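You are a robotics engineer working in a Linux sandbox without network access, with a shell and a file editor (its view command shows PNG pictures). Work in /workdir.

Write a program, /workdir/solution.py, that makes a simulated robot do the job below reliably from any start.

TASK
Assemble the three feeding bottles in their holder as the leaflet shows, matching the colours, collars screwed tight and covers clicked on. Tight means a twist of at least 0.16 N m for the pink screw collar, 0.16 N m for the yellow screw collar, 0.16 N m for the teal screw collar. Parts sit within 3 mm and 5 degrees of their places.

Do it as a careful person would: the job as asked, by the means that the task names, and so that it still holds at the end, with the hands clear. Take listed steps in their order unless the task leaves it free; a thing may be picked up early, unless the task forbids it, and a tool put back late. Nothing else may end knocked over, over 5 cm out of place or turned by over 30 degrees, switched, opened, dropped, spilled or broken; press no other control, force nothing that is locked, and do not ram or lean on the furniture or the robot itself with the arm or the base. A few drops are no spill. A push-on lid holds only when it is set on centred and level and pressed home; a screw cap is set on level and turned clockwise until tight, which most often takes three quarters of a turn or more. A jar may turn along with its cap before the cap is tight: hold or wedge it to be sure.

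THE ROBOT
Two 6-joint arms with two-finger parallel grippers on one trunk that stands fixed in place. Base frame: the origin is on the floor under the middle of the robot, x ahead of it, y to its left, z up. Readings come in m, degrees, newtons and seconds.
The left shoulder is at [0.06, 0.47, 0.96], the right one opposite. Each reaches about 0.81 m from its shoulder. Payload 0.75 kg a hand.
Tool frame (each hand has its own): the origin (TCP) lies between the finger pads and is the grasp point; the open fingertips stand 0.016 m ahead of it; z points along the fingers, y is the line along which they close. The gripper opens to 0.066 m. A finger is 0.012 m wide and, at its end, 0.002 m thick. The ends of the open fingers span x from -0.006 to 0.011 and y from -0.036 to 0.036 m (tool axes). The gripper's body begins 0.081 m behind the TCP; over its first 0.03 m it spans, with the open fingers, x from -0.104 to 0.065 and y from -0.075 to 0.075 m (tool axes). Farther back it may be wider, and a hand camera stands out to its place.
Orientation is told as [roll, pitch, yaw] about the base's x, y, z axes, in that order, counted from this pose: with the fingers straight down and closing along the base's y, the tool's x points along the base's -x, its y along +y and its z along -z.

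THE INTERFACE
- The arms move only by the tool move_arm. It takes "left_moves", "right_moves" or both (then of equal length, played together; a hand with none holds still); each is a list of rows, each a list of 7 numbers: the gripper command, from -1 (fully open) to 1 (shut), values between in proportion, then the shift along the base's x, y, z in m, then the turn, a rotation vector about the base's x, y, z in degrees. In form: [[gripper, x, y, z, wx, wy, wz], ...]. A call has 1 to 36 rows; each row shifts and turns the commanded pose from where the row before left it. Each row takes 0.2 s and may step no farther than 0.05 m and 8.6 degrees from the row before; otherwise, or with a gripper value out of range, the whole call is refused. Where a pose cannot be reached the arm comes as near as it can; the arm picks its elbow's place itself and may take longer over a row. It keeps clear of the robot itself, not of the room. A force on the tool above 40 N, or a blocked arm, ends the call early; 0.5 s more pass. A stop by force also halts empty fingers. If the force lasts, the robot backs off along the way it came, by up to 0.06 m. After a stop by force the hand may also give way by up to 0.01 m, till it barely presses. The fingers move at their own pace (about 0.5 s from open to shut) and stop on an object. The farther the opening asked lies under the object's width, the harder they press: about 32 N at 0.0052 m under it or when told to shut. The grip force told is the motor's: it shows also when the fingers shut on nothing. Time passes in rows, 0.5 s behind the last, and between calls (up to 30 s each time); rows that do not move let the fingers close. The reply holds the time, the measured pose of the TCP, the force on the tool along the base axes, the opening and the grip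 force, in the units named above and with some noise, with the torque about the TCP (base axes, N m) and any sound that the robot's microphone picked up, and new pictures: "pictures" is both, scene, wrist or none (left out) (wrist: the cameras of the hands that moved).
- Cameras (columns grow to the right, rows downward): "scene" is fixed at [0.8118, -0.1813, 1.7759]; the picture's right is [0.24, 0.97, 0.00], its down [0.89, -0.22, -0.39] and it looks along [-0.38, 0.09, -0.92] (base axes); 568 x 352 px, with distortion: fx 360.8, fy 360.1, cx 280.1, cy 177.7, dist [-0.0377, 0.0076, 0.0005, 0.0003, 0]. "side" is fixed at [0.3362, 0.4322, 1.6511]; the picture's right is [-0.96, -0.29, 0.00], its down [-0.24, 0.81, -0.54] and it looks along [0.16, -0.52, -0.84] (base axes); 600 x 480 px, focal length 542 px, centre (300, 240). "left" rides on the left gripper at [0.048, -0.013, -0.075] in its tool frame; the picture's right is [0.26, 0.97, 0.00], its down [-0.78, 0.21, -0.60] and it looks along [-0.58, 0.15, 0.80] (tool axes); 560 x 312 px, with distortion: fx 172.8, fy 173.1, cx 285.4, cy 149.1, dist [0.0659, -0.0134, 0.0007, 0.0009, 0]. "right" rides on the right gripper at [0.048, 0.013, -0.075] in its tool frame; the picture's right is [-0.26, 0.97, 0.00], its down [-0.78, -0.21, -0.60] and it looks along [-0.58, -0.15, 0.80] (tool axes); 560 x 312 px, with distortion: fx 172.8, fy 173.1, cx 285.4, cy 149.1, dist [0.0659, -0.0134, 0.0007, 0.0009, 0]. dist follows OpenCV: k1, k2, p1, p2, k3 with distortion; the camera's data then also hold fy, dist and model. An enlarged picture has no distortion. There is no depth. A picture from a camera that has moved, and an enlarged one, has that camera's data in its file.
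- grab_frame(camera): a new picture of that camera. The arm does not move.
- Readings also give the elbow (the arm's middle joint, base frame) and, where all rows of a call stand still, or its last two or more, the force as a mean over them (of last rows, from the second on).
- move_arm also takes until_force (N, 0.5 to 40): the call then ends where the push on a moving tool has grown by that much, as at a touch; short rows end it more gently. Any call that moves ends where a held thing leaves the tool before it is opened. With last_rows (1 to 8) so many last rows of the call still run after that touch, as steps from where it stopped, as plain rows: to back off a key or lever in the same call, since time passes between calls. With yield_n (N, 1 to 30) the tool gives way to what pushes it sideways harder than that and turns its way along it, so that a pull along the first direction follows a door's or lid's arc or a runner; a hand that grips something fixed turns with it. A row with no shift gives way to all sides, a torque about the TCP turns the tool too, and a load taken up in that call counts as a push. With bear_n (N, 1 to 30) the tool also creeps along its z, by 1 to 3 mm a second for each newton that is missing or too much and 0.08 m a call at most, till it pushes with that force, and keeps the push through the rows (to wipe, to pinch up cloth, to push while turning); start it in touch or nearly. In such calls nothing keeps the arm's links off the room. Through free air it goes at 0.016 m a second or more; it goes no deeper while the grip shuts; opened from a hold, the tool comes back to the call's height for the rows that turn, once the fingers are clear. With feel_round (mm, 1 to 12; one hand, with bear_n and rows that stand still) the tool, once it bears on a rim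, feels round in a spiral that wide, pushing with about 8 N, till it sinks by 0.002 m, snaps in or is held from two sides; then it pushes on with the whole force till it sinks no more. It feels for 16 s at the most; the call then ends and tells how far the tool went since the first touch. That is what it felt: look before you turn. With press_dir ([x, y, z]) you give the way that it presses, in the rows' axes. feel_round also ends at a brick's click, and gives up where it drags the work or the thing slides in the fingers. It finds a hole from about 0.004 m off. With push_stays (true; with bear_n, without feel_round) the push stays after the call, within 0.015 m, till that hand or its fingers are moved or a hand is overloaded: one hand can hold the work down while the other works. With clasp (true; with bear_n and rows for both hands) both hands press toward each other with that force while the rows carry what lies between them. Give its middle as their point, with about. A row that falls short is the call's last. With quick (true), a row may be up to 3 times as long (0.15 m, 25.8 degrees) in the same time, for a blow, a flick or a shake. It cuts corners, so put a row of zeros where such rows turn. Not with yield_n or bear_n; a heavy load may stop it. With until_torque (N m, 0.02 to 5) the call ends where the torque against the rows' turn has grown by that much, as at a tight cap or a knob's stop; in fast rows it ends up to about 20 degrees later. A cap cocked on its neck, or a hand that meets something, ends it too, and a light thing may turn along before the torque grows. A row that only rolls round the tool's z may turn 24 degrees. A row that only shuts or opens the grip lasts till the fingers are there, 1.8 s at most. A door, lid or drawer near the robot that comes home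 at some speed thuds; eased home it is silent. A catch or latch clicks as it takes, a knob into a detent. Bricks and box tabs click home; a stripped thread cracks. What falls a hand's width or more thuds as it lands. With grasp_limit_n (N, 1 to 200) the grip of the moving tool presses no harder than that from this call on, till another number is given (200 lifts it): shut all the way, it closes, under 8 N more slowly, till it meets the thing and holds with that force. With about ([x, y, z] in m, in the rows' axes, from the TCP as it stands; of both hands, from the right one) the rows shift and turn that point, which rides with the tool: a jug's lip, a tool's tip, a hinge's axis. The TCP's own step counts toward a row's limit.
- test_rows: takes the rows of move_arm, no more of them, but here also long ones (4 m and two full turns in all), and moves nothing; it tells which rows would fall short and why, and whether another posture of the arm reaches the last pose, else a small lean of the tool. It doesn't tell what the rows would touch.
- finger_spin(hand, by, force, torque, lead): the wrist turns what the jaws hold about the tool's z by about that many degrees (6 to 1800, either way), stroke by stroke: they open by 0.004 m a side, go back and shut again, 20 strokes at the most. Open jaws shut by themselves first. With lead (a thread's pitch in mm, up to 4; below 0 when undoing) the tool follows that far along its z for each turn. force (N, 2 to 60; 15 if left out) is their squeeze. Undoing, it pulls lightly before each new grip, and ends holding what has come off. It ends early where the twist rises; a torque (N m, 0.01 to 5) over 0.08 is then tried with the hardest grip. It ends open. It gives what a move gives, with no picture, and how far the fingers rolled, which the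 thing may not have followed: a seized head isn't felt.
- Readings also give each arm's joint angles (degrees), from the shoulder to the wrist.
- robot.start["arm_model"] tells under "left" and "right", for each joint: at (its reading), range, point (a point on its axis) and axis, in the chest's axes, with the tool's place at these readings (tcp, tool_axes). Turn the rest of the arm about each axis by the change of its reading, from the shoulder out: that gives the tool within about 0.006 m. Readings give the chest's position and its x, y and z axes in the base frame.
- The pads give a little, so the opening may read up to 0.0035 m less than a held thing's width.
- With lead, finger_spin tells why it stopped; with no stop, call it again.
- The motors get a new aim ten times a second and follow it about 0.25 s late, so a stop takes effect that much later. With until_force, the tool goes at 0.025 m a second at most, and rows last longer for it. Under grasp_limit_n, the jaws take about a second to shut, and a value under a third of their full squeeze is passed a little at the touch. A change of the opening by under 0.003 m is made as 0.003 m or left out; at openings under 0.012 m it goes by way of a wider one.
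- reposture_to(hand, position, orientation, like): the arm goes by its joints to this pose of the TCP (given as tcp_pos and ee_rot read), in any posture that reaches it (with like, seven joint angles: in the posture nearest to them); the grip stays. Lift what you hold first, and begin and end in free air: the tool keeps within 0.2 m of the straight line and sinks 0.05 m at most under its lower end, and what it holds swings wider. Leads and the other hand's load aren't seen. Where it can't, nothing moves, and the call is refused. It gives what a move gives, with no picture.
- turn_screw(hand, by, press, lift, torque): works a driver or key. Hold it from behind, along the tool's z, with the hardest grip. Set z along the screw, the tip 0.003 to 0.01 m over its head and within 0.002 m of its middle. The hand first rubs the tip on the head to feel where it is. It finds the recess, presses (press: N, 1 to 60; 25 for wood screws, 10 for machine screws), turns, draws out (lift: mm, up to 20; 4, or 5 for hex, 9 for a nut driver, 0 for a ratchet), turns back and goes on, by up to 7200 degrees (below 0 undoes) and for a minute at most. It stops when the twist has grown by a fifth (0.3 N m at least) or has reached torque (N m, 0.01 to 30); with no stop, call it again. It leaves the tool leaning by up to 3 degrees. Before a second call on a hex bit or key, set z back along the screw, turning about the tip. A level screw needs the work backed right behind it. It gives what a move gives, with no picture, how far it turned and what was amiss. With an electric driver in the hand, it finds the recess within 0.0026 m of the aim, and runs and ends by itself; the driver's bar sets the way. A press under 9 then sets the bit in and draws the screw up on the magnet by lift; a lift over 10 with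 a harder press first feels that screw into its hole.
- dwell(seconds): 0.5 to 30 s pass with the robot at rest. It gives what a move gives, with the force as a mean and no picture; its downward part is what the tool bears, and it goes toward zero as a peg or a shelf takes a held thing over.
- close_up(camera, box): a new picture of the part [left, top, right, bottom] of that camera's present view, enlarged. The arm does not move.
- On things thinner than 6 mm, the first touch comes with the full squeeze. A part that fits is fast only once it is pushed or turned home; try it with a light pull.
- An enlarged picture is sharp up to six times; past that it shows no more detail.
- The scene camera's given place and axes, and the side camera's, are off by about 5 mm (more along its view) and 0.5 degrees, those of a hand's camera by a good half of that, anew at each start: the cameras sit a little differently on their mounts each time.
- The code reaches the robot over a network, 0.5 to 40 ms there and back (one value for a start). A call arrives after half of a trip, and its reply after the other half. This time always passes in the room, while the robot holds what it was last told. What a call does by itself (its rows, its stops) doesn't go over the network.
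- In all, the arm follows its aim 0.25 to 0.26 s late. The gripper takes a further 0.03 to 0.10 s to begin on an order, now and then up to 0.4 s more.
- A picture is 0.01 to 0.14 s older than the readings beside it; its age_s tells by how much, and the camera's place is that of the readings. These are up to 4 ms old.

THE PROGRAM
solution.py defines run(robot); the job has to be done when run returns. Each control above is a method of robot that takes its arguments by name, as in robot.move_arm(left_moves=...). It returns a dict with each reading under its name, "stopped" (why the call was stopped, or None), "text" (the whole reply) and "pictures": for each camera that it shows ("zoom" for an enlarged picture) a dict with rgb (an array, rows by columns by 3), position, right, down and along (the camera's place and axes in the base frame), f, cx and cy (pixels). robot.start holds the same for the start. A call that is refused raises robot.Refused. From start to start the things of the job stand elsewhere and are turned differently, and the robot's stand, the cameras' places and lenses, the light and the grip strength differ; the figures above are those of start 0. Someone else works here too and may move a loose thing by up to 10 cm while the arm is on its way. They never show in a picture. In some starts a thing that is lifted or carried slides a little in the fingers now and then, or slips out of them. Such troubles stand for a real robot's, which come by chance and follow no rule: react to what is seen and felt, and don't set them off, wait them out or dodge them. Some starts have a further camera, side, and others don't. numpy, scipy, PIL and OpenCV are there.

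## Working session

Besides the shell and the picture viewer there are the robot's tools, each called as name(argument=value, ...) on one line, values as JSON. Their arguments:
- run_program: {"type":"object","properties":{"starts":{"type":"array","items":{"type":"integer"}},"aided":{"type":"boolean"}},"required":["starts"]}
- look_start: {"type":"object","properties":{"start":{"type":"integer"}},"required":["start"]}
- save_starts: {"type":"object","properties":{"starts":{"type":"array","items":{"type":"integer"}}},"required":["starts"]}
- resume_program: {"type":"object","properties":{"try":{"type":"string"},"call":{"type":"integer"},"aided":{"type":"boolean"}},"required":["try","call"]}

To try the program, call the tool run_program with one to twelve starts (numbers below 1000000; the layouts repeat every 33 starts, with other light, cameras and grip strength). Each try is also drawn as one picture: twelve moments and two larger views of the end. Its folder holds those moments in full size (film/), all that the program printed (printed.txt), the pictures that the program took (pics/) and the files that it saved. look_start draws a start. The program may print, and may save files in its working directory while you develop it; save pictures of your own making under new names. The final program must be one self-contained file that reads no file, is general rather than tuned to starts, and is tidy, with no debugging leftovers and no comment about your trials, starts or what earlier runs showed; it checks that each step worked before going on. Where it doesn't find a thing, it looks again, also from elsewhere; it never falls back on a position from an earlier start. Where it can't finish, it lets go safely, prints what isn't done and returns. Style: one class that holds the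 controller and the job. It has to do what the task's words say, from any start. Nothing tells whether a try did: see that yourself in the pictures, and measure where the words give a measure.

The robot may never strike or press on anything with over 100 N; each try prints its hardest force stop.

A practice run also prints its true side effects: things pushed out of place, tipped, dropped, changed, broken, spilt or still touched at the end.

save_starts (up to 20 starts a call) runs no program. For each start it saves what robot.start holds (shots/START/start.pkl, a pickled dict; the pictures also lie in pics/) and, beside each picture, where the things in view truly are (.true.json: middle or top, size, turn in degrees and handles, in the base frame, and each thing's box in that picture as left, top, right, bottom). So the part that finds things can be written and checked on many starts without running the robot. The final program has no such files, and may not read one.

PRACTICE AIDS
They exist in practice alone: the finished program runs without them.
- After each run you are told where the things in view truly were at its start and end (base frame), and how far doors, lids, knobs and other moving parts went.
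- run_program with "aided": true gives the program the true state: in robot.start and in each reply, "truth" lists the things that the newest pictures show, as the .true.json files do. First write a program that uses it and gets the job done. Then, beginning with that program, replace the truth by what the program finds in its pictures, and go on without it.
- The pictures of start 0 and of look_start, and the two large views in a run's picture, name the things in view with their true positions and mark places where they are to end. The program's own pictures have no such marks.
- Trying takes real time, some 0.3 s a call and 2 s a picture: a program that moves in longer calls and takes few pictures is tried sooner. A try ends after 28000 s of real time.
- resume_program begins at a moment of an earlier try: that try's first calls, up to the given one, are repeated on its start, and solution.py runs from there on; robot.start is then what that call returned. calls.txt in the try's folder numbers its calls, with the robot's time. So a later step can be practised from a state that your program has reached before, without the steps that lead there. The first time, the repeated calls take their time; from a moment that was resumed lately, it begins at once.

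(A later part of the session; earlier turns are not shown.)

```bash
cd /workdir/dev; cat src/80_act.py
```

```text
    # ---- seeing single parts

    def neighbours(self, T, without=()):
        return [(shape, pose) for shape, pose in self.bodies(without) if norm(pose[:3, 3] - T[:3, 3]) < 0.18]

    def locate(self, arm, part, radius):
        """Measure where a loose part is, within a distance of where it was last seen."""
        view = self.hand_view(arm, apply(part.T, part.shape.skin), radius + 0.008)
        others = self.neighbours(part.T, [part])
        finds = [sharpen([view], part.shape, part.T, rest_spread(part.T), others, 6 if radius else 2.5)]
        if radius:
            finds += fit_part([view], part.kind, part.shape, apply(part.T, part.shape.anchor), radius, self.board, others)
        best = max(finds, key=lambda find: find.support * (find.share + 1))
        self.note("locate", part.kind, view, [(part.shape, best.T)], part.T, best.share, best.support)
        if best.support < 0.5 or best.support + best.share < 0.75:
            raise RuntimeError(f"a {part.kind} is not where it was seen")
        part.T = respun(best.T, part.T)

    def holds(self, arm):
        """Whether the fingers are apart by about the width of the part that they should hold."""
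        return arm.held is not None and 0.4 * arm.held.width < self.finger_gap(arm) < arm.held.width + 0.014

    def held_pose(self, arm):
        return self.tool(arm) @ inverse(arm.held.grasp)

    def inspect(self, arm, also=np.zeros((0, 3))):
        """Measure how the held part sits in the fingers. Returns the view, which also shows the points given."""
        part = arm.held
        if not self.holds(arm):
            raise RuntimeError(f"a {part.kind} is not in the fingers")
        view = self.hand_view(arm, np.vstack([apply(self.held_pose(arm), part.shape.skin), also]), 0.008)
        T, pads = view.tool @ inverse(part.grasp), view.tool @ frame(UP * 0.008)
        others = self.neighbours(T)

        def better(best, starts, squashes):
            for start in starts:
                for squash in squashes:
                    find = sharpen([view], part.shape, start, [0.004] * 3 + [0.15] * 3, others, 4, (pads[:3, 1], squash))
                    if find.support > best.support:
                        best, best.squash = find, squash
            return best

        best = better(Record(support=-1), [T], [part.squash])
        for enough, axis, swings, slides in ((0.92, 1, (-5, 5), (0,)), (0.8, 1, (-12, 0, 12), (-5, 5)),
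                                             (0.8, 1, (-30, -20, 20, 30), (0,)), (0.6, 2, (-25, -12, 12, 25), (0,)),
                                             (0.6, 0, (-20, 20), (0,)), (0.6, 1, (-45, 0, 45), (-12, -6))):
            if best.support < enough:
                best = better(best, [frame(UP * slide * MM) @ pads @ turn(axis, swing * DEG) @ inverse(pads) @ T
                                     for swing in swings for slide in slides], [part.squash])
        if part.kind == "teat":
            best = better(best, [best.T], part.squash + np.array([0, -0.02, 0.02, -0.05, 0.05, -0.09, 0.09]))
        self.note("inspect", part.kind, view, [(part.shape, best.T)], T, best.squash, best.support)
        view.shows_part = best.support > 0.45
        if view.shows_part:
            part.grasp, part.squash = inverse(respun(best.T, T)) @ view.tool, best.squash
        return view

    def sight_stack(self, view, colour, foot, others=()):
        """Where the foot of a bottle, or its empty ring, is in a view."""
        members = [(part.shape, part.level) for part in self.stacks[colour]] or [(SHAPES["ring", colour], 0)]
        top = UP * max(height + shape.height for shape, height in members)
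        foot = frame([*foot[:2, 3], self.ring_pose(colour)[2, 3]], self.board[:3, :3])
        fit = align([view], stack_edges(members, others), foot, top, [0.003] * 3 + [0.01] * 3,
                    search_widths([view], apply(foot, top), 4), 0.25 * MM)
        self.note("stack", colour, view, [(shape, fit.T @ frame(UP * height)) for shape, height in members], foot, fit.count, fit.support)
        return frame(apply(fit.T, top) - top, self.board[:3, :3]) if fit.support > 0.3 else foot

    def sight(self, arm, colour, foot):
        """Measure, in one picture, the held part in the fingers and the stack under it. Returns the stack's foot."""
        part = arm.held
        view = self.inspect(arm, apply(foot, circle(0.028, {"bottle": 0.012, "tube": 0.07}.get(part.kind, 0.09), 12)))
        if not view.shows_part:
            raise RuntimeError(f"a {part.kind} sits oddly in the fingers")
        return self.sight_stack(view, colour, foot, [(part.shape, self.held_pose(arm))])

    def check_place(self, arm, part, colour, foot, rest):
        """Look for a part that is not yet counted to a stack on top of it; it should rest so high over its place.

        It is added to the stack if it sits well, and to the loose parts if it sits askew. Returns whether it sits well.
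        """
        part.level = SEATS[part.kind][0] * MM + rest
        part.T = foot @ frame(UP * part.level)
        view = self.hand_view(arm, apply(part.T, part.shape.skin), 0.016)
        place = self.sight_stack(view, colour, foot, [(part.shape, part.T)]) @ frame(UP * part.level)
        others, best = self.neighbours(place), Record(support=0)
        for above, heading, tilt in [(0, 0, 0), (4, 0, 0), (8, 0, 0), (-4, 0, 0)] + [(4, k, 12) for k in range(0, 360, 60)]:
            if best.support < 0.85 or not tilt:
                start = place @ frame(UP * above * MM) @ turn(2, heading * DEG) @ turn(1, tilt * DEG)
                find = sharpen([view], part.shape, start, [0.002] * 2 + [0.004] + [0.1] * 3, others, 4)
                best = max(best, find, key=lambda find: find.support - 0.02 * (find is not best))
        if best.support < 0.5:
            return False
        self.note("seated", part.kind, view, [(part.shape, best.T)], place, best.share, best.support)
        off = apply(inverse(place) @ best.T, part.shape.anchor) - part.shape.anchor
        if norm(off[:2]) > 4 * MM or off[2] > 4.5 * MM or angle_between(best.T[:3, 2], UP) > 5 * DEG:
            part.T = best.T
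            self.loose.append(part)
            return False
        part.T = self.ring_pose(colour) @ frame(UP * part.level)
        self.stacks[colour].append(part)
        return True

    # ---- taking and setting down

    def hover_posture(self, arm, T, distance):
        """The posture that holds the tool a distance back from T, leaning outward if the arm is too short for that."""
        T, leans = backed_off(T, distance), np.arange(0, 31, 2) * DEG
        axis = unit(np.cross(T[:3, 3] - arm.shoulder, UP))
        options = self.joints_for(arm, np.array([frame(T[:3, 3], rotation(axis * lean) @ T[:3, :3]) for lean in leans]))
        return options[np.argmin(np.minimum(strain(options), 50) + leans / (1.5 * DEG) + 99 * np.isnan(options).any(1))]

    def pick(self, part, colour, plan):
        """Take a loose part that is meant for a ring. Returns the plan that it was in the end taken by."""
        for _ in range(4):
            arm, expected = plan.arm, part.T
            self.note("plan", arm.name, plan.cost, plan.direct, plan.width / MM, angle_between(plan.pose[:3, 2], -part.T[:3, 2]) / DEG)
            arm.gap = opening(plan.width, plan.margin)
            self.travel(arm, self.hover_posture(arm, plan.pose, 0.065))
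            self.locate(arm, part, 0.012)
            change = difference(part.T @ frame(part.shape.anchor), expected @ frame(part.shape.anchor))
            if norm(change[:3]) < 0.004 and norm(change[3:]) < 5 * DEG:
                break
            plan = self.plan_pick(part, colour)
            if plan is None:
                raise RuntimeError(f"there is no way to take hold of a {part.kind}")
        else:
            raise RuntimeError(f"a {part.kind} does not keep still")
        hold = inverse(expected) @ plan.pose
        self.move_line(arm, backed_off(part.T @ hold, 0.025))
        self.locate(arm, part, 0)
        self.move_line(arm, part.T @ hold, 0.008)
        self.settle(arm, part.T @ hold, 1.5 * MM, 1.5 * MM, 3)
        self.set_gap(arm, 0, grasp_limit_n=GRIP_FORCES[part.kind])
        self.note("gripped", self.finger_gap(arm) / MM, self.reading[arm.name + "_gripper_force"], difference(self.tool(arm), part.T @ hold)[:3] / MM)
        self.loose = [other for other in self.loose if other is not part]
        part.grasp, part.width, part.squash = inverse(part.T) @ self.tool(arm), plan.width, 0.83 if part.kind == "teat" else 1
        arm.held = part
        if self.holds(arm):
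            self.set_gap(arm, 0)
            self.lift_clear(arm)
        self.inspect(arm)
        return plan

    def lift_clear(self, arm):
        """Lift the held part out of whatever it stands in."""
        heights = np.arange(0.03, 0.11, 0.01)
        room = self.clearance(frame(UP * heights[:, None]) @ self.tool(arm), self.load_points(arm))
        self.lift(arm, heights[np.argmax(np.minimum(room, 3 * MM))])

    def let_go(self, arm, width):
        """Open the fingers and draw back."""
        self.set_gap(arm, opening(width, LEAVING_MARGIN))
        arm.held = None
        self.move_line(arm, self.tool(arm, self.hover_posture(arm, self.tool(arm), 0.04)), 0.01)

    def set_aside(self, arm, colour):
        """Put the held part down on the mat, so that it can be taken in a better way."""
        part = arm.held
        finishes = [(other, self.seat_costs(other, part.kind, colour)) for other in self.arms]
        for _ in range(3):
            grasp = part.grasp
            stance = self.best_stance(part, [(arm, grasp_table(grasp, part.width).view(np.recarray), np.zeros(1))], finishes)
            if stance is None:
                raise RuntimeError(f"there is no room to set down a {part.kind}")
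            self.note("aside", stance.cost, stance.rest[:3, 3], stance.rest[:3, 2])
            self.travel(arm, self.joints_for(arm, frame(UP * 0.03) @ stance.pose))
            self.inspect(arm)
            if angle_between(inverse(grasp)[:3, 2], inverse(part.grasp)[:3, 2]) < 6 * DEG:
                break
        pose = stance.pose @ inverse(grasp) @ part.grasp
        self.move_line(arm, frame(UP * 0.008) @ pose, 0.008)
        self.move_line(arm, pose, 0.004)
        self.settle(arm, pose, 3 * MM, 1.5 * MM)
        if self.bears(arm):
            self.relax(arm)
        part.T = stance.rest
        self.loose.append(part)
        self.let_go(arm, part.width)

    def seat(self, arm, colour):
        """Bring the held part to its place on a ring's stack, or set it aside if its grasp does not allow that."""
        part, foot = arm.held, self.ring_pose(colour)
        height, clear, line_up, entered, drop = np.array(SEATS[part.kind]) * MM
        cost = self.rate_seat(arm, part.kind, colour, grasp_table(part.grasp, part.width).view(np.recarray))[:, 0]
        self.note("seat cost", cost.min())
        if cost.min() > 7:
            return self.set_aside(arm, colour)
        spin = self.TURNS[np.argmin(cost)]

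        def pose(above):
            return foot @ frame(UP * (height + above)) @ spin @ part.grasp

        self.travel(arm, self.joints_for(arm, pose(clear)))
        foot = self.sight(arm, colour, foot)
        for _ in range(8):
            self.move_line(arm, pose(line_up), 0.006)
            foot = self.sight(arm, colour, foot)
            self.settle(arm, pose(line_up), {"bottle": 1.5, "tube": 2, "collar": 1}.get(part.kind, 0.6) * MM)
            self.note("lined", difference(self.held_pose(arm), pose(line_up) @ inverse(part.grasp)) / np.repeat([MM, DEG], 3))
            self.move_line(arm, pose(entered), 0.003)
            foot = self.sight(arm, colour, foot)
            off = difference(self.held_pose(arm), pose(entered) @ inverse(part.grasp))
            self.note("down", off / np.repeat([MM, DEG], 3), self.reading[arm.name + "_ft_force"])
            if off[2] < 4 * MM:
                break
            self.relax(arm)
        else:
            raise RuntimeError(f"the {part.kind} does not go onto the {colour} bottle's place")
        if drop < entered:
            self.move_line(arm, frame(UP * (drop - entered)) @ self.tool(arm), 0.004)
        if self.bears(arm):
            self.relax(arm)
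        self.let_go(arm, part.width)
        part.fast, part.turned = part.kind not in ("collar", "cover"), 0.0
        if not self.check_place(arm, part, colour, foot, THREAD_DEPTH * (part.kind == "collar")):
            raise RuntimeError(f"the {part.kind} of the {colour} bottle does not sit well")

    # ---- screwing and pressing

    def stroke(self, plan, foot, level):
        """Grip a collar and turn it clockwise, with its bottle pressed down and, as planned, tipped to wedge it.

        Returns how far it turned, and whether the twist then showed it to be tight.
        """
        arm, place = plan.arm, frame(UP * level) @ turn(2, plan.first)
        self.settle(arm, foot @ place @ plan.hold, MM, 2 * MM, 2)
        self.set_gap(arm, 0, grasp_limit_n=200)
        if abs(self.finger_gap(arm) / MM - GRIPS["collar"][0][2]) > 4:
            raise RuntimeError("the fingers do not meet the collar")
        grasp, q = inverse(foot @ place) @ self.tool(arm), self.joints(arm)
        lead = dead_band(q) * [0, 1, 1, 0, 0, 0] * np.sign(bend(q, -UP))
        down, side = -(11 if plan.lean else 13) * UP, plan.way * 18 * plan.lean
        shares = np.linspace(0, 1, 5 if plan.lean else 1)

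        def pose(turned, share=1.0):
            return tipped(foot, plan.way, share * plan.lean) @ place @ turn(2, -turned) @ grasp

        self.move_through(arm, [pose(0, share) for share in shares], down + np.outer(shares, side), lead=lead)
        self.note("leaning", difference(self.tool(arm), pose(0)) / np.repeat([MM, DEG], 3), self.reading[arm.name + "_ft_force"])
        self.note("truth", foot)
        sweep, turned, twists = plan.first - plan.last, 0.0, [0.0, 0.0]
        while turned < sweep and min(twists[-2:]) < TIGHT_TWIST:
            step = (5 if twists[-1] < TIGHT_TWIST / 2 else 2.5) * DEG if plan.lean else sweep
            angles = np.linspace(turned, min(turned + step, sweep), int(step / (7 * DEG)) + 2)[1:]
            self.move_through(arm, [pose(angle) for angle in angles], down + side, blind=True, lead=lead)
            twists.append(self.reading[arm.name + "_moment"] @ tipped(foot, plan.way, plan.lean)[:3, 2])
            turned = angles[-1]
        self.note("stroke", plan.lean / DEG, turned / DEG, difference(self.tool(arm), pose(turned)) / np.repeat([MM, DEG], 3), self.reading[arm.name + "_ft_force"], np.round(twists[2:], 2))
        self.note("truth", foot)
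        if plan.lean:
            self.move_through(arm, [pose(turned, share) for share in shares[::-1]], down / 2, blind=True, lead=lead)
        self.relax(arm)
        self.set_gap(arm, opening(GRIPS["collar"][0][2] * MM, STROKE_MARGIN))
        self.note("truth", foot)
        return turned, min(twists[-2:]) >= TIGHT_TWIST

    def screw(self, colour):
        """Run a collar down its thread, then wedge the bottle and turn on until the twist is high enough."""
        collar, foot, tight = self.stacks[colour][-1], self.ring_pose(colour), False
        width, seat = GRIPS["collar"][0][2] * MM, SEATS["collar"][0] * MM
        for lean in (0, *WEDGE_TILTS):
            plan, turned = self.plan_strokes(colour, lean), 0.0
            arm, goal = plan.arm, collar.turned + 110 * DEG if lean else THREAD_TURN - 25 * DEG
            self.note("strokes", arm.name, plan.first / DEG, plan.last / DEG, plan.cost, plan.way, np.degrees(np.arccos(-plan.hold[2, 2])))

            def pose(angle):
                return foot @ frame(UP * collar.level) @ turn(2, plan.first - angle) @ plan.hold

            arm.gap = opening(width, LEAVING_MARGIN)
            self.travel(arm, self.hover_posture(arm, pose(0), 0.04))
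            foot = self.sight_stack(self.hand_view(arm, apply(collar.T, collar.shape.skin), 0.02), colour, foot)
            self.settle(arm, self.tool(arm, self.hover_posture(arm, pose(0), 0.025)), 1.5 * MM, 5 * MM, 2)
            while collar.turned < goal and not tight:
                self.move_line(arm, pose(turned), 0.008)
                self.move_through(arm, [pose(angle) for angle in np.linspace(turned, 0, int(turned / (8 * DEG)) + 2)[1:]])
                foot = self.sight_stack(self.hand_view(arm, apply(collar.T, collar.shape.skin), 0.02), colour, foot)
                turned, tight = self.stroke(plan, foot, collar.level)
                collar.turned += turned
                collar.level = seat + THREAD_DEPTH * max(1 - collar.turned / THREAD_TURN, 0)
            self.let_go(arm, width)
            if tight:
                break
        else:
            raise RuntimeError(f"the {colour} collar does not get tight")
        collar.fast = self.check_place(arm, self.stacks[colour].pop(), colour, foot, 0)
        if not collar.fast:
            raise RuntimeError(f"the {colour} collar is not down on its bottle")

    def hover_over_stack(self, kind, colour):
        """Bring the arm that can best work there over the place of a part in a stack. Returns the arm."""
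        holds = grasps(kind)
        holds = holds[holds.suits & (holds.slant > 17 * DEG) & (holds.slant < 62 * DEG)]
        options = []
        for arm in self.arms:
            cost, poses = self.rate(arm, self.seat_pose(kind, colour), holds, LEAVING_MARGIN, self.bodies(), (0, 0.05))
            best = np.unravel_index(np.argmin(cost + holds.slant), cost.shape)
            options.append((cost[best] + holds.slant[best[1]], arm, poses[best]))
        cost, arm, pose = min(options, key=lambda option: option[0])
        if not np.isfinite(cost):
            raise RuntimeError(f"no hand gets to the {colour} bottle")
        arm.gap = opening(holds.width[0], LEAVING_MARGIN)
        self.travel(arm, self.hover_posture(arm, pose, 0.05))
        return arm

    def press(self, colour):
        """Press a cover down with the shut fingertips until it clicks."""
        cover, foot = self.stacks[colour][-1], self.ring_pose(colour)
        arm = self.hover_over_stack("cover", colour)
        attitude, top = self.tool(arm)[:3, :3], UP * (cover.level + cover.shape.height)

        def pose(above):
            return frame(apply(foot, top) + UP * above, attitude) @ frame([-0.005, 0, -0.016])

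        self.lift(arm, max(pose(0.015)[2, 3] - self.tool(arm)[2, 3], 0))
        arm.gap = 0.002
        self.move_line(arm, pose(0.012))
        foot = self.sight_stack(self.hand_view(arm, apply(cover.T, cover.shape.skin), 0.02), colour, foot)
        self.settle(arm, pose(0.008), 1.5 * MM)
        self.move_line(arm, pose(0), 0.004)
        drift = np.zeros(6)
        for force in range(6, 60, 5):
            self.move_through(arm, [displaced(pose(0), -drift)], -force * UP, blind=True)
            drift += difference(self.tool(arm), pose(0)) * [0.7, 0.7, 0, 0.7, 0.7, 0]
            self.note("press", force, difference(self.tool(arm), pose(0)) / np.repeat([MM, DEG], 3), self.reading[arm.name + "_ft_force"], self.clicked)
            if self.clicked or norm(self.reading[arm.name + "_ft_force"]) > 34:
                break
        self.relax(arm)
        self.lift(arm, 0.03)
        cover.fast = self.clicked
        if not cover.fast:
            self.loose.append(self.stacks[colour].pop())
            raise RuntimeError(f"the {colour} cover does not click")

    # ---- the job

    def undone(self, kind):
        """The colours of the bottles for which that step is still to be done."""
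        index = STEPS.index(kind)
        return [colour for colour, stack in self.stacks.items() if len(stack) <= index or not stack[index].fast]

    def advance(self, kind):
        """Do the next thing for a step: fasten a part that is in its place, or fetch one."""
        for colour in self.undone(kind):
            if len(self.stacks[colour]) > STEPS.index(kind):
                return self.screw(colour) if kind == "collar" else self.press(colour)
        parts = [part for part in self.loose if part.kind == kind]
        leftward = sum(apply(inverse(self.board), part.T[:3, 3])[1] for part in parts) > 0
        for detours in (False, True):
            for colour in self.undone(kind)[::-1 if leftward else 1]:
                plans = [(self.plan_pick(part, colour, detours), part) for part in parts if part.colour in (None, colour)]
                plans = [(plan, part) for plan, part in plans if plan and (detours or plan.cost < 4.5)]
                if plans:
                    plan, part = min(plans, key=lambda option: option[0].cost)
                    plan = self.pick(part, colour, plan)
                    self.clicked = False
                    return self.seat(plan.arm, colour) if plan.direct else self.set_aside(plan.arm, colour)
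        raise RuntimeError(f"no {kind} is to be seen within reach")

    def free_hands(self, kind):
        """After a mishap: stop pressing, set down what a hand still holds, and draw back."""
        for arm in self.arms:
            self.relax(arm)
            if self.holds(arm):
                self.lift_clear(arm)
                self.set_aside(arm, arm.held.colour or self.undone(kind)[0])
            elif self.tool(arm)[2, 3] < self.board[2, 3] + 0.18:
                arm.held = None
                self.set_gap(arm, min(self.finger_gap(arm) + 2 * LEAVING_MARGIN, FULL_GAP))
                self.lift(arm, 0.05)
            arm.held = None

    def take_stock(self, kind, closely=False):
        """Find the parts for a step; look on the stacks, and with the hands' cameras, for those that are missing."""
        def missing():
            return sum(wanted == kind for wanted, _ in self.still_wanted()) - sum(part.kind == kind for part in self.loose)

        self.survey(closely)
        for colour in self.undone(kind):
            own = None if kind in ("tube", "teat") else colour
            found = own and any(part.kind == kind and part.colour == own for part in self.loose)
            if missing() and len(self.stacks[colour]) == STEPS.index(kind) and not found:
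                part = Record(kind=kind, colour=own, shape=SHAPES[kind, own], fast=kind not in ("collar", "cover"), turned=0.0)
                self.check_place(self.hover_over_stack(kind, colour), part, colour, self.ring_pose(colour),
                                 THREAD_DEPTH * (kind == "collar"))
        if missing() and not closely:
            self.take_stock(kind, True)

    def complete(self, kind):
        """Do one step of the leaflet for all three bottles, going on after mishaps."""
        idle, fresh = 0, False
        while self.undone(kind):
            before = len(self.undone(kind))
            try:
                if not fresh:
                    self.free_hands(kind)
                    self.take_stock(kind, closely=idle > 3)
                    fresh = True
                if self.undone(kind):
                    self.advance(kind)
            except self.MISHAPS as mishap:
                print(f"Trying again: {mishap}")
                self.note("mishap", mishap)
                fresh = False
            idle = idle + 1 if len(self.undone(kind)) == before else 0
            self.note("mark", f"{kind} {len(self.undone(kind))}")
            if idle > 12:
                raise RuntimeError(f"the {kind}s do not get into their places")

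    def prepare(self):
        for arm in self.arms:
            self.park(arm)
        self.find_board()
        for arm in self.arms:
            self.calibrate(arm)
        self.note("mark", "calibrated")

    def work(self):
        if self.board is None:
            self.prepare()
        for kind in STEPS:
            self.complete(kind)
        for arm in self.arms:
            self.park(arm)
```

```bash
cd /workdir/dev; cat devjob.py; cat sub.py; cat downs.py; cat truth.py; cat montage.py; ls ../runs | tail -20; df -h /workdir | tail -1
```

```text
import os
os.environ.setdefault('OMP_NUM_THREADS','1'); os.environ.setdefault('OPENBLAS_NUM_THREADS','1')
import pickle, time, traceback, glob, shutil
from job import *
cv2.setNumThreads(1)
np.set_printoptions(precision=3,suppress=True,linewidth=200)
class Proxy:
    def __init__(s,robot): s.r=robot; s.start=robot.start; s.n=0; s.Refused=robot.Refused; s.truth=robot.start.get('truth'); s.log=open('calls.log','w',buffering=1)
    def __getattr__(s,name):
        f=getattr(s.r,name)
        def call(**k):
            s.n+=1; r=f(**k)
            if r.get('truth'): s.truth=r['truth']
            if 'time_s' in r and 'left_tcp_pos' in r:
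                h='left' if 'left_moves' in k or k.get('hand')=='left' else 'right'
                rows=np.array(k.get(h+'_moves',[[0]*7]))
                print(s.n,name,h[0],len(rows),'g%.2f'%rows[-1,0],(rows.sum(0)[1:]*[1e3,1e3,1e3,1,1,1]).round(1),{a:b for a,b in k.items() if 'moves' not in a},'t',r['time_s'],(np.array(r[h+'_tcp_pos'])*1e3).round(1),r[h+'_ee_rot'],'F',np.round(r[h+'_ft_force'],1),'M',np.round(r[h+'_moment'],2),'gap %.1f'%(r[h+'_finger_gap']*1e3),'%.1f'%r[h+'_gripper_force'],r['stopped'] or '',extra(r['text']),file=s.log)
            return r
        return call
def extra(text):
    return ' | '.join(l for l in text.split('\n') if l.strip() and not l.startswith(('left_','right_','time_s','chest')))
def overlay(view,bodies):
    im=np.ascontiguousarray(np.clip(view.rgb[:,:,::-1],0,255).astype(np.uint8))
    for shape,T in bodies:
        E=shape_edges(shape,apply(inverse(T),view.T[:3,3]),.002)
        E=unblocked(E,T,apply(inverse(T),view.T[:3,3]),[b for b in bodies if b[0] is not shape])
        for uv in np.clip(project(view,apply(T,E[:,:3])),-2000,4000): cv2.circle(im,tuple(np.int32(uv*16).tolist()),12,(0,0,255),-1,cv2.LINE_AA,4)
    return im
def name_of(shape): return next(k for k,v in SHAPES.items() if v is shape)
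def fmt(w):
    if isinstance(w,np.ndarray): return str(w.round(3 if np.abs(w).max()<1 else 1))
    if isinstance(w,float): return '%.3f'%w
    return str(w)
class Pk(pickle.Pickler):
    def persistent_id(s,o):
        if isinstance(o,Record) and hasattr(o,'stencils'): return name_of(o)
class Upk(pickle.Unpickler):
    def persistent_load(s,k): return SHAPES[k]
def load(path): return Upk(open(path,'rb')).load()
class Dev(BottleJob):
    def __init__(s,robot,resume=None):
        s.out=open('log.txt','w',buffering=1); os.makedirs('v',exist_ok=True); os.makedirs('ck',exist_ok=True); s.t0=time.time()
        p=Proxy(robot)
        if resume:
            s.__dict__.update(load(resume)); s.robot=p; s.MISHAPS=(RuntimeError,ValueError,robot.Refused); s.clicked=getattr(s,'clicked',False); s.reading=dict(s.reading,**robot.start); [setattr(x,'level',getattr(x,'level',SEATS[x.kind][0]*MM)) for st in s.stacks.values() for x in st]; p.n=int(os.path.basename(resume).split('_')[0])
        else: super().__init__(p)
    def true_offset(s):
        return np.zeros(3)
    def note(s,*w):
        head='%4d %5.0f '%(s.robot.n,s.reading['time_s'])
        if w[0]=='survey': return s.note_survey(w[1])
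        if w[0]=='mishap': w=['MISHAP',str(w[1])[:150],'@',' '.join('%s:%d'%(f.name,f.lineno) for f in traceback.extract_tb(w[1].__traceback__)[1:])]
        if w[0]=='truth':
            if s.robot.truth:
                s.robot.grab_frame(camera='scene'); c=min(COLOURS,key=lambda c:norm(s.ring_pose(c)[:3,3]-w[1][:3,3]))
                t=[t for t in s.robot.truth if (c in t['name'] and t['centre'][2]>.8) or 'holder' in t['name']]; y={x['name'][-6:]:x['yaw'] for x in t}
                w=['  T',' | '.join('%s %s y%.0f t%s'%(t['name'][-6:],t['centre'][2],t['yaw'],t['tilt']) for t in t),'REL %.0f'%((y.get('collar',0)-y.get('bottle',0))%360)]
            else: return
        if w[0]=='mark':
            s.mark=w[2] if len(w)>2 else None
            with open('ck/%d_%s.pkl'%(s.robot.n,w[1].replace(' ','_')),'wb') as f: Pk(f).dump({k:v for k,v in s.__dict__.items() if k not in('robot','out','t0','MISHAPS')})
            print(head,'=====',w[1],'real %.0f cpu %.0f'%(time.time()-s.t0,time.process_time()),file=s.out); return
        if len(w)>2 and isinstance(w[2],Record) and hasattr(w[2],'rgb'):
            view,bodies,prior=w[2:5]; base='v/%04d_%s_%s'%(s.robot.n,w[0],w[1])
            cv2.imwrite(base+'.jpg',overlay(view,bodies))
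            pic=dict(view.picture); pic['rgb']=cv2.imencode('.png',pic['rgb'])[1]
            arm=min(s.arms,key=lambda a:norm(s.tool(a)[:3,3]-view.tool[:3,3]))
            with open(base+'.pkl','wb') as f: Pk(f).dump(dict(picture=pic,T=view.T,tool=view.tool,gain=arm.gain,arm=arm.name,squash=getattr(arm.held,'squash',1),gap=s.finger_gap(arm),bodies=bodies,prior=prior,board=s.board,all=s.bodies(),truth=s.robot.truth))
            shape,T=bodies[0]; a=frame(shape.anchor if w[0]!='stack' else UP*.1*(name_of(shape)[0]!='ring'))
            d=difference(respun(T,prior)@a,prior@a)/np.repeat([MM,DEG],3); more=''
            if w[0]=='inspect':
                G=inverse(view.tool)@T; more='in hand %s axis %s'%((apply(G,UP*GRIPS[w[1]][0][0]*MM)*1e3).round(1),G[:3,2].round(3))
            else: more='at %s tilt %.1f'%((apply(inverse(s.board)@T,shape.anchor*(w[0]=='locate'))*1e3).round(1),np.degrees(np.arccos(T[2,2])))
            print(head,w[0],w[1],'d',d.round(1),*['%.2f'%x for x in w[5:]],more,file=s.out); return
        print(head,*map(fmt,w),file=s.out)
    def note_survey(s,views):
        for k,v in enumerate(views): cv2.imwrite('v/%04d_survey%d.jpg'%(s.robot.n,k),overlay(v,[(p.shape,p.T) for p in s.loose]))
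        if len(s.loose)<len(s.still_wanted()) or len(s.loose)==15:
          with open('v/%04d_survey.pkl'%s.robot.n,'wb') as f: Pk(f).dump(dict(views=[Record(**dict(vars(v),rgb=cv2.imencode('.png',v.rgb.clip(0,255).astype(np.uint8))[1],code=None,seen=cv2.imencode('.png',(v.seen*255).astype(np.uint8))[1])) for v in views],board=s.board,leaflet=s.leaflet,wanted=s.still_wanted(),truth=s.robot.start.get('truth')))
        s.note('surveyed',len(s.loose),'of',len(s.still_wanted()),' '.join('%s%s:t%.0f/q%.2f'%((p.colour or '')[:1],p.kind[:3],np.degrees(np.arccos(p.T[2,2])),p.quality) for p in s.loose))
def main(robot,f,resume=None,cls=Dev):
    j=cls(robot,resume)
    try: f(j)
    except Exception: traceback.print_exc(file=j.out); print(traceback.format_exc()[-300:])
    j.note('end real %.0f cpu %.0f'%(time.time()-j.t0,time.process_time()))
def sub(p,*pairs):
    p='/workdir/dev/src/'+p; s=open(p).read()
    for a,b in pairs:
        assert s.count(a)==1,(p,a,s.count(a)); s=s.replace(a,b)
    open(p,'w').write(s)
import sys,glob,re,numpy as np
kind=sys.argv[1]
for d in sorted(glob.glob('/workdir/runs/%s*'%sys.argv[2])):
    gaps={}
    for l in open(d+'/calls.log'):
        m=re.search(r'gap (\S+) (\S+)',l); gaps[int(l.split()[0])]=m.group(1)+':'+m.group(2)
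    L=open(d+'/log.txt').read().split('\n'); last=None; out=[]
    for l in L:
        w=l.split()
        if len(w)<4: continue
        if w[2]=='inspect': last=l
        if w[2]=='seat' and last and ' '+kind in last: out.append([]); 
        if w[2]=='down' and ' '+kind in last:
            v=np.array(re.search(r'\[(.*?)\]',l).group(1).split(),float); ax=np.array(re.search(r'axis \[(.*?)\]',last).group(1).split(),float)
            h=np.array(re.search(r'hand \[(.*?)\]',last).group(1).split(),float)
            out[-1].append((w[0],v,np.degrees(np.arccos(-ax[2])),h,gaps.get(int(w[0])-1,gaps.get(int(w[0])))))
        if w[2]=='seated' and kind==w[3] and out and out[-1] and not isinstance(out[-1][-1],str): out[-1].append(l[l.index('d ['):][:60])
    for o in out:
        if o and (len(sys.argv)<4 or isinstance(o[-1],str)):
            end=o.pop() if isinstance(o[-1],str) else ''
            print(d[-3:],o[0][0],'sl %.0f>%.0f'%(o[0][2],o[-1][2]),' '.join('%.1f/%.1f(%s)'%(np.hypot(*v[:2]),v[2],g) for _,v,_,_,g in o),end)
import json,glob
def things(i):
    out=[]
    for cam in ('scene','side','left','right'):
        try: t=json.load(open(f'/workdir/shots/{i}/pics/000_{cam}.true.json'))['things']
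        except FileNotFoundError: continue
        for x in t:
            if not any(x['name']==y['name'] and x['centre']==y['centre'] for y in out): out.append(x)
    return out
import sys, cv2, numpy as np
def montage(ims, cols, out, scale=1.0, labels=None):
    ims=[cv2.imread(i) if isinstance(i,str) else i for i in ims]
    ims=[cv2.resize(i,None,fx=scale,fy=scale,interpolation=cv2.INTER_CUBIC if scale>1 else cv2.INTER_AREA) for i in ims]
    h=max(i.shape[0] for i in ims); w=max(i.shape[1] for i in ims)
    rows=(len(ims)+cols-1)//cols
    M=np.zeros((rows*h,cols*w,3),np.uint8)
    for k,i in enumerate(ims):
        r,c=divmod(k,cols); M[r*h:r*h+i.shape[0],c*w:c*w+i.shape[1]]=i
        if labels: cv2.putText(M,str(labels[k]),(c*w+3,r*h+14),0,0.5,(0,255,255),1)
    cv2.imwrite(out,M)
010_start49
011_start40
011_start49
012_start40
012_start41
012_start49
013_start49
014_start49
015_start49
016_start49
017_start49
018_start49
019_start49
020_start49
021_start100
021_start101
021_start102
021_start104
021_start105
021_start107
/dev/vda        252G  5.7G   76G   7% /
```

```bash
cd /workdir/dev; python downs.py teat 021 | cut -c1-260; echo; python downs.py cover 021 | cut -c1-200; echo; python downs.py collar 021 | cut -c1-200;  grep -h "=====\|end real" ../runs/020_start49/log.txt ../runs/021_start101/log.txt | cut -c1-100
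```

```text
100 233 sl 49>49 5.2/-0.5(29.1:7.3) d [-0.7  0.7  0.4  0.2  0.4  0. ] 0.55 0.93 at [ 23.2  82.4 
100 254 sl 30>30 2.1/3.1(28.4:10.5) d [-0.2 -0.5  0.2 -0.2  0.7 -0. ] 0.56 0.96 at [ 23.1  -2.4 
100 278 sl 45>45 4.7/4.3(26.9:12.3) 5.1/17.9(29.6:7.5) 4.9/16.5(29.6:7.7) 10.4/17.5(29.6:7.8) 5.3/17.8(29.6:7.5) 1.6/11.2(29.5:7.0) 2.2/11.3(29.6:7.3) 1.3/12.2(29.6:7.7) 
100 378 sl 50>50 7.6/2.6(29.3:7.5) d [-0.4 -0.8  0.9 -0.4  0.8  0. ] 0.63 0.96 at [ 23.6 -82.6 
101 226 sl 55>60 2.8/5.0(29.6:9.7) 2.6/4.0(29.9:10.3) d [-0.3  0.2 -4.2 -0.6 -0.6  0. ] 0.04 0.71 at [ 21.5  78.5 
101 259 sl 37>81 1.0/8.0(34.2:9.5) 1.3/8.1(35.7:9.9) 3.3/6.7(35.7:9.6) 1.7/15.9(35.7:9.7) 1.6/9.5(35.7:9.5) 2.8/10.6(35.4:8.5) 1.7/16.3(35.4:8.8) 2.9/18.6(35.4:8.6) 
101 360 sl 24>44 1.4/4.8(26.4:10.4) 1.5/5.4(29.6:9.9) 0.7/5.3(29.6:10.1) 1.3/4.0(29.6:5.9) d [ 2.8 -2.6  5.9  9.6  8.1 -0. ] 0.48 0.78 at [ 25.8   1.8 
101 429 sl 53>68 0.9/4.8(35.7:10.4) 0.4/2.1(35.7:10.0) d [ 1.2  1.   3.  -8.6 10.8 -0. ] 0.54 1.00 at [ 22.9  -1.6 
101 532 sl 0>0 4.0/10.4(22.9:6.1) 
101 633 sl 45>56 0.9/5.8(32.2:15.6) 1.3/8.2(35.4:8.2) 1.9/6.4(35.4:7.8) 1.7/8.7(34.8:6.3) 0.6/11.1(34.8:6.4) 3.0/9.4(34.8:6.5) 0.9/10.3(34.8:6.1) 1.0/11.6(34.8:6.9) 
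101 774 sl 35>40 1.7/9.5(29.0:6.7) 0.8/5.6(31.9:16.3) 2.1/7.9(34.8:9.4) 3.4/6.9(31.3:6.4) 0.9/10.0(34.5:7.7) 1.7/9.7(34.5:8.1) 0.4/9.3(34.5:8.8) 1.0/9.9(34.5:7.8) 
101 920 sl 36>36 0.6/4.0(31.9:16.8) d [-0.  -0.2  2.6 -0.7  0.9 -0. ] 0.61 0.95 at [ 25.5  -0.7 
101 940 sl 32>39 2.6/7.3(33.3:10.8) 2.5/10.5(34.8:9.8) 2.2/11.6(34.8:9.4) 1.9/11.5(34.8:9.1) 2.8/11.3(34.8:9.6) 2.9/11.0(34.8:9.5) 3.7/11.2(34.8:9.6) 0.9/11.7(34.8:9.7) 
101 1065 sl 41>12 1.7/8.7(29.3:6.5) 1.0/5.6(34.5:6.1) 0.9/5.4(34.5:6.3) 1.3/7.3(34.5:5.6) 
101 1137 sl 14>17 1.3/8.7(33.3:18.0) 2.0/5.4(35.4:8.8) 1.8/5.4(35.4:8.7) 1.6/4.2(35.4:8.9) 1.6/4.3(35.4:8.4) 1.6/2.8(35.4:8.0) d [-0.   0.1  1.4 -0.3  1.1  0. ] 0.59 0.96 at [ 25.4 -81.6 
102 296 sl 27>25 2.6/7.7(27.0:12.3) 1.0/5.9(29.8:9.8) 1.4/7.9(29.8:10.3) 2.5/9.5(29.8:9.8) 1.8/7.2(29.8:10.5) 2.7/8.6(29.8:10.7) 1.1/2.0(29.8:10.0) d [ 0.5  0.5  1.4 -0.5  0.5 -0. ] 0.57 0.95 at [ 24.   79.7 
102 363 sl 22>26 1.6/5.7(29.4:7.5) 0.5/6.5(29.9:8.1) 2.8/8.7(30.1:8.9) 1.0/7.6(29.9:8.8) 2.2/9.1(29.9:8.6) 0.4/3.0(29.9:8.9) d [ 0.3 -0.6  0.4 -0.2  0.1  0. ] 0.45 0.93 at [ 24.9  -1.1 
102 423 sl 75>75 1.9/0.0(29.1:9.0) d [ 0.8 -0.4  0.  -0.  -0.2 -0. ] 0.49 0.90 at [ 24.9 -80.5 
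105 482 sl 31>48 1.6/6.0(24.9:6.0) 2.7/6.7(24.8:6.4) 2.1/7.2(25.3:8.0) 2.1/4.0(25.5:8.5) 0.6/4.6(29.8:8.7) 1.5/7.0(29.7:9.3) 2.2/6.8(29.7:9.0) 2.0/5.8(29.8:8.7) 
105 579 sl 42>34 1.3/5.1(25.1:6.7) 0.9/6.8(24.8:5.7) 2.0/7.7(24.8:6.0) 0.4/6.6(24.8:5.9) 1.4/6.9(24.8:5.6) 1.5/6.2(24.8:5.3) 1.1/5.7(24.8:5.9) 7.7/8.8(24.8:5.9) 
105 682 sl 32>51 0.3/8.1(24.6:6.4) 1.6/8.1(24.8:6.3) 2.6/7.9(29.5:10.3) 2.3/8.7(29.6:8.3) 1.2/6.2(29.7:8.4) 0.5/5.5(29.6:8.2) 1.3/5.5(29.6:8.0) 0.6/6.4(29.6:8.5) 
105 777 sl 33>47 1.1/7.4(24.5:6.1) 1.4/5.9(24.5:5.9) 1.4/6.2(24.8:7.1) 2.7/6.6(29.5:9.0) 1.0/4.5(29.5:8.8) 1.8/3.5(29.5:9.2) d [-0.7 -0.1  0.2  0.3  0.2 -0. ] 0.65 0.91 at [ 23.6  79.4 
105 837 sl 28>32 0.9/7.1(24.8:5.4) 2.0/3.7(26.7:12.2) d [-0.9 -0.1  0.4 -0.4  0.5 -0. ] 0.61 0.90 at [ 22.9  -0.5 
105 864 sl 24>24 1.1/3.5(26.0:10.8) d [ 0.3  0.3  0.2 -0.4  0.3  0. ] 0.57 0.92 at [ 24.5 -80.2 
107 854 sl 39>70 3.7/4.0(35.3:10.4) 1.9/5.1(35.6:9.4) 1.9/7.9(35.6:9.7) 2.5/5.7(35.6:10.1) 2.0/4.9(35.4:9.3) 4.7/13.8(35.3:9.0) 2.5/13.2(35.3:9.4) 2.6/12.7(35.3:9.0) 
107 953 sl 21>21 2.4/1.3(29.3:11.2) d [-0.1  0.7  0.9  0.4 -0.2 -0. ] 0.25 0.91 at [ 24.3  78.9 
107 974 sl 27>83 1.3/8.4(29.7:6.2) 2.3/8.8(31.4:12.4) 3.0/9.3(35.7:10.2) 0.9/5.9(35.6:8.8) 1.0/16.7(35.6:8.8) 2.4/4.6(35.6:8.9) 2.3/4.8(35.6:7.8) 2.9/5.9(35.6:8.5) 
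107 1083 sl 33>80 1.7/8.8(30.0:5.8) 0.5/6.7(35.1:10.4) 4.0/10.0(35.6:9.0) 5.6/7.2(35.4:10.0) 0.8/9.2(35.3:10.0) 0.5/9.0(35.3:9.1) 1.0/9.5(35.3:10.0) 0.5/9.5(35.3:9.3) 
107 1291 sl 30>9 2.8/9.6(25.1:6.5) 3.8/9.3(25.1:6.1) 3.5/8.2(25.3:7.5) 2.2/9.4(25.1:5.5) 1.6/8.2(25.1:6.6) 1.7/8.9(25.1:6.8) 7.2/6.9(25.3:7.3) 2.1/8.9(25.1:6.9) 
107 1443 sl 11>11 2.1/8.6(30.0:6.7) 
107 1538 sl 8>8 3.5/8.2(30.7:5.1) 
107 1737 sl 74>84 2.0/10.5(25.1:5.7) 1.7/10.9(25.2:6.4) 3.0/9.0(25.8:7.9) 1.4/9.5(25.1:5.5) 1.4/9.5(25.2:5.6) 2.1/9.0(25.2:6.3) 0.4/9.8(25.2:5.2) 1.6/10.5(25.1:5.5) 
107 1889 sl 26>10 4.9/9.4(26.5:7.7) 1.9/9.5(26.0:6.8) 4.7/9.1(26.7:8.5) 4.4/8.2(26.0:6.7) 3.3/0.8(26.7:9.5) 
107 2037 sl 75>84 1.7/9.6(25.3:5.6) 1.4/10.2(25.3:5.7) 0.8/8.4(25.3:5.7) 1.4/9.6(25.3:6.4) 1.6/9.0(25.3:5.3) 1.7/8.9(25.3:5.9) 1.2/8.5(25.8:7.0) 1.0/7.4(25.8:6.7) 

100 948 sl 20>20 0.8/2.4(44.5:14.0) d [ 0.1 -0.3  0.9  0.7 -0.8  0. ] 0.88 0.99 at [ 25.4  77.1 
100 981 sl 54>54 0.8/3.4(44.9:16.1) d [ 0.6 -0.6 -0.5  0.1  0.4  0. ] 0.76 0.93 at [ 22.7  -1.1 
100 1013 sl 20>20 1.7/2.2(44.9:13.7) d [ 0.5  0.6 -0.5  0.4 -0.6  0. ] 0.87 0.97 at [ 23.5 -82.2 
101 1842 sl 49>48 1.2/5.9(44.9:15.7) 1.6/1.8(44.9:16.2) d [ 0.8  0.1  0.6  0.7 -0.3  0. ] 0.81 0.96 at [ 26.1  80.5 
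101 1884 sl 29>29 0.3/4.4(44.7:15.8) 1.0/3.6(44.7:15.2) d [-0.1 -0.3  1.4  0.6 -0.6 -0. ] 0.76 0.98 at [ 24.3   0.2 
101 1927 sl 25>26 2.3/7.8(44.7:16.8) 1.5/3.3(44.7:16.9) d [ 0.2  0.4  0.4  0.4 -0.3 -0. ] 0.79 0.97 at [ 23.8 -80.2 
102 1128 sl 30>30 1.4/2.5(45.0:16.3) d [-0.4 -0.4  0.2  0.3  0.3  0. ] 0.52 0.70 at [ 23.6  78.9 
102 1263 sl 20>20 0.6/3.3(45.0:15.8) d [ 0.3 -0.3  0.8  0.5 -0.9 -0. ] 0.77 0.96 at [ 25.2  -0.3 
102 1300 sl 20>20 1.4/3.4(45.1:14.2) d [ 0.4  0.4  0.   0.3 -0.6 -0. ] 0.77 0.97 at [ 25.  -79.6 
105 1363 sl 25>25 1.4/4.9(44.7:15.8) 0.7/1.8(44.7:15.4) d [ 0.4 -0.5 -0.3 -0.4 -0.6 -0. ] 0.82 0.93 at [ 23.4  77.3 
105 1404 sl 25>25 2.0/4.6(44.7:14.2) 1.0/1.0(44.7:14.2) d [ 0.4  0.4 -0.2  0.6 -0.9 -0. ] 0.81 0.93 at [ 23.9  -1.6 
105 1449 sl 25>25 1.1/1.8(44.5:14.7) d [ 0.4  0.5  0.4  0.4 -0.4 -0. ] 0.80 0.95 at [ 24.  -80.7 

100 418 sl 16>10 1.5/5.1(46.7:15.6) 0.9/8.3(46.7:16.1) 1.0/3.8(46.7:15.8) d [ 0.2  0.3 -0.7 -0.1  0.3 -0. ] 0.54 0.93 at [ 24.6  77.2 
100 630 sl 20>20 2.1/0.4(46.6:15.9) d [ 0.3  0.3  0.8 -0.   0.   0. ] 0.68 0.97 at [ 23.4  -3.1 
100 771 sl 17>17 0.3/2.6(47.1:15.9) d [ 0.6  0.7 -0.3 -0.   0.  -0. ] 0.50 0.96 at [ 22.9 -83.2 
101 1215 sl 21>21 0.9/4.3(46.4:15.6) 0.2/-0.1(46.4:16.1) d [ 1.   0.2 -0.3  0.2  0.1 -0. ] 0.55 0.95 at [ 23.1  81.9 
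101 1432 sl 28>24 0.9/4.8(47.0:15.9) 1.2/4.3(47.0:16.5) 1.9/10.2(46.4:14.8) 1.0/4.9(46.4:15.2) 1.0/10.3(46.7:15.0) 0.8/4.5(46.4:14.6) 0.9/4.7(46.4:14.7) 2.1/3.6(46.7:15.2) d [ 0.6  0.8 -0.2  0.   0.1 
101 1617 sl 25>19 0.1/9.6(47.0:16.3) 1.0/7.9(47.0:15.9) 0.7/3.1(47.0:16.1) d [ 0.4  0.8 -1.1 -0.   0.4  0. ] 0.54 0.94 at [ 23.8 -80.7 
102 469 sl 27>20 1.1/8.4(47.2:15.6) 0.2/6.1(47.0:15.7) 1.1/4.4(47.0:15.7) 0.9/3.0(47.2:15.7) d [-0.   0.1 -6.2  0.3  0.  -0. ] 0.48 0.91 at [ 23.2  78.3 
102 696 sl 24>24 0.7/5.1(46.7:15.5) 1.8/1.9(46.7:15.8) d [ 0.5  0.7  0.  -0.1  0.2 -0. ] 0.54 0.89 at [ 22.6   1.  
102 922 sl 26>26 0.5/2.0(46.9:15.2) d [ 1.   0.1 -0.5 -0.1  0.5 -0. ] 0.54 0.92 at [ 22.3 -81.2 
105 901 sl 30>20 1.2/7.9(47.0:16.4) 2.1/4.3(47.0:16.4) 1.0/7.0(47.0:16.9) 1.8/5.1(47.1:16.8) 1.1/3.5(46.9:16.3) d [ 0.3  0.3  0.4 -0.2  0.3 -0. ] 0.53 0.89 at [ 24.7  78.8 
105 1063 sl 19>19 1.4/2.4(46.7:16.1) d [ 0.4  0.8 -0.4  0.   0.2 -0. ] 0.53 0.90 at [ 22.5  -0.1 
105 1199 sl 19>18 3.8/6.3(47.2:17.3) 1.1/4.0(47.1:16.9) 1.2/3.2(47.1:16.7) d [ 0.3  0.7 -0.  -0.1  0.4  0. ] 0.56 0.90 at [ 22.4 -81.3 
 496   636  ===== y real 553 cpu 4
 607   760  ===== t real 1056 cpu 6
 607   760  end real 1056 cpu 6
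  33    64  ===== calibrated real 87 cpu 7
  70   109  ===== bottle 2 real 195 cpu 22
  89   132  ===== bottle 1 real 244 cpu 23
 109   158  ===== bottle 0 real 296 cpu 24
 147   198  ===== tube 2 real 372 cpu 31
 166   226  ===== tube 1 real 429 cpu 32
 187   256  ===== tube 0 real 493 cpu 33
 237   307  ===== teat 2 real 619 cpu 40
 321   386  ===== teat 2 real 925 cpu 46
 326   399  ===== teat 2 real 965 cpu 47
 386   456  ===== teat 2 real 1126 cpu 55
 440   526  ===== teat 2 real 1282 cpu 65
 539   633  ===== teat 2 real 1537 cpu 104
 680   766  ===== teat 2 real 1884 cpu 141
 825   903  ===== teat 2 real 2226 cpu 185
 923  1005  ===== teat 1 real 2495 cpu 225
 992  1063  ===== teat 1 real 2763 cpu 230
1030  1105  ===== teat 1 real 2879 cpu 237
1093  1167  ===== teat 1 real 3075 cpu 246
1177  1243  ===== teat 0 real 3328 cpu 256
1226  1290  ===== collar 3 real 3451 cpu 261
1415  1466  ===== collar 2 real 4281 cpu 265
1481  1531  ===== collar 2 real 4516 cpu 269
1598  1655  ===== collar 1 real 5031 cpu 271
1633  1695  ===== collar 1 real 5131 cpu 273
1806  1863  ===== collar 0 real 5943 cpu 277
1854  1906  ===== cover 3 real 6042 cpu 281
1866  1925  ===== cover 2 real 6077 cpu 282
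1897  1960  ===== cover 2 real 6165 cpu 284
1907  1978  ===== cover 1 real 6195 cpu 284
1939  2012  ===== cover 1 real 6265 cpu 286
1950  2022  ===== cover 0 real 6294 cpu 286
1951  2027  end real 6300 cpu 286
```

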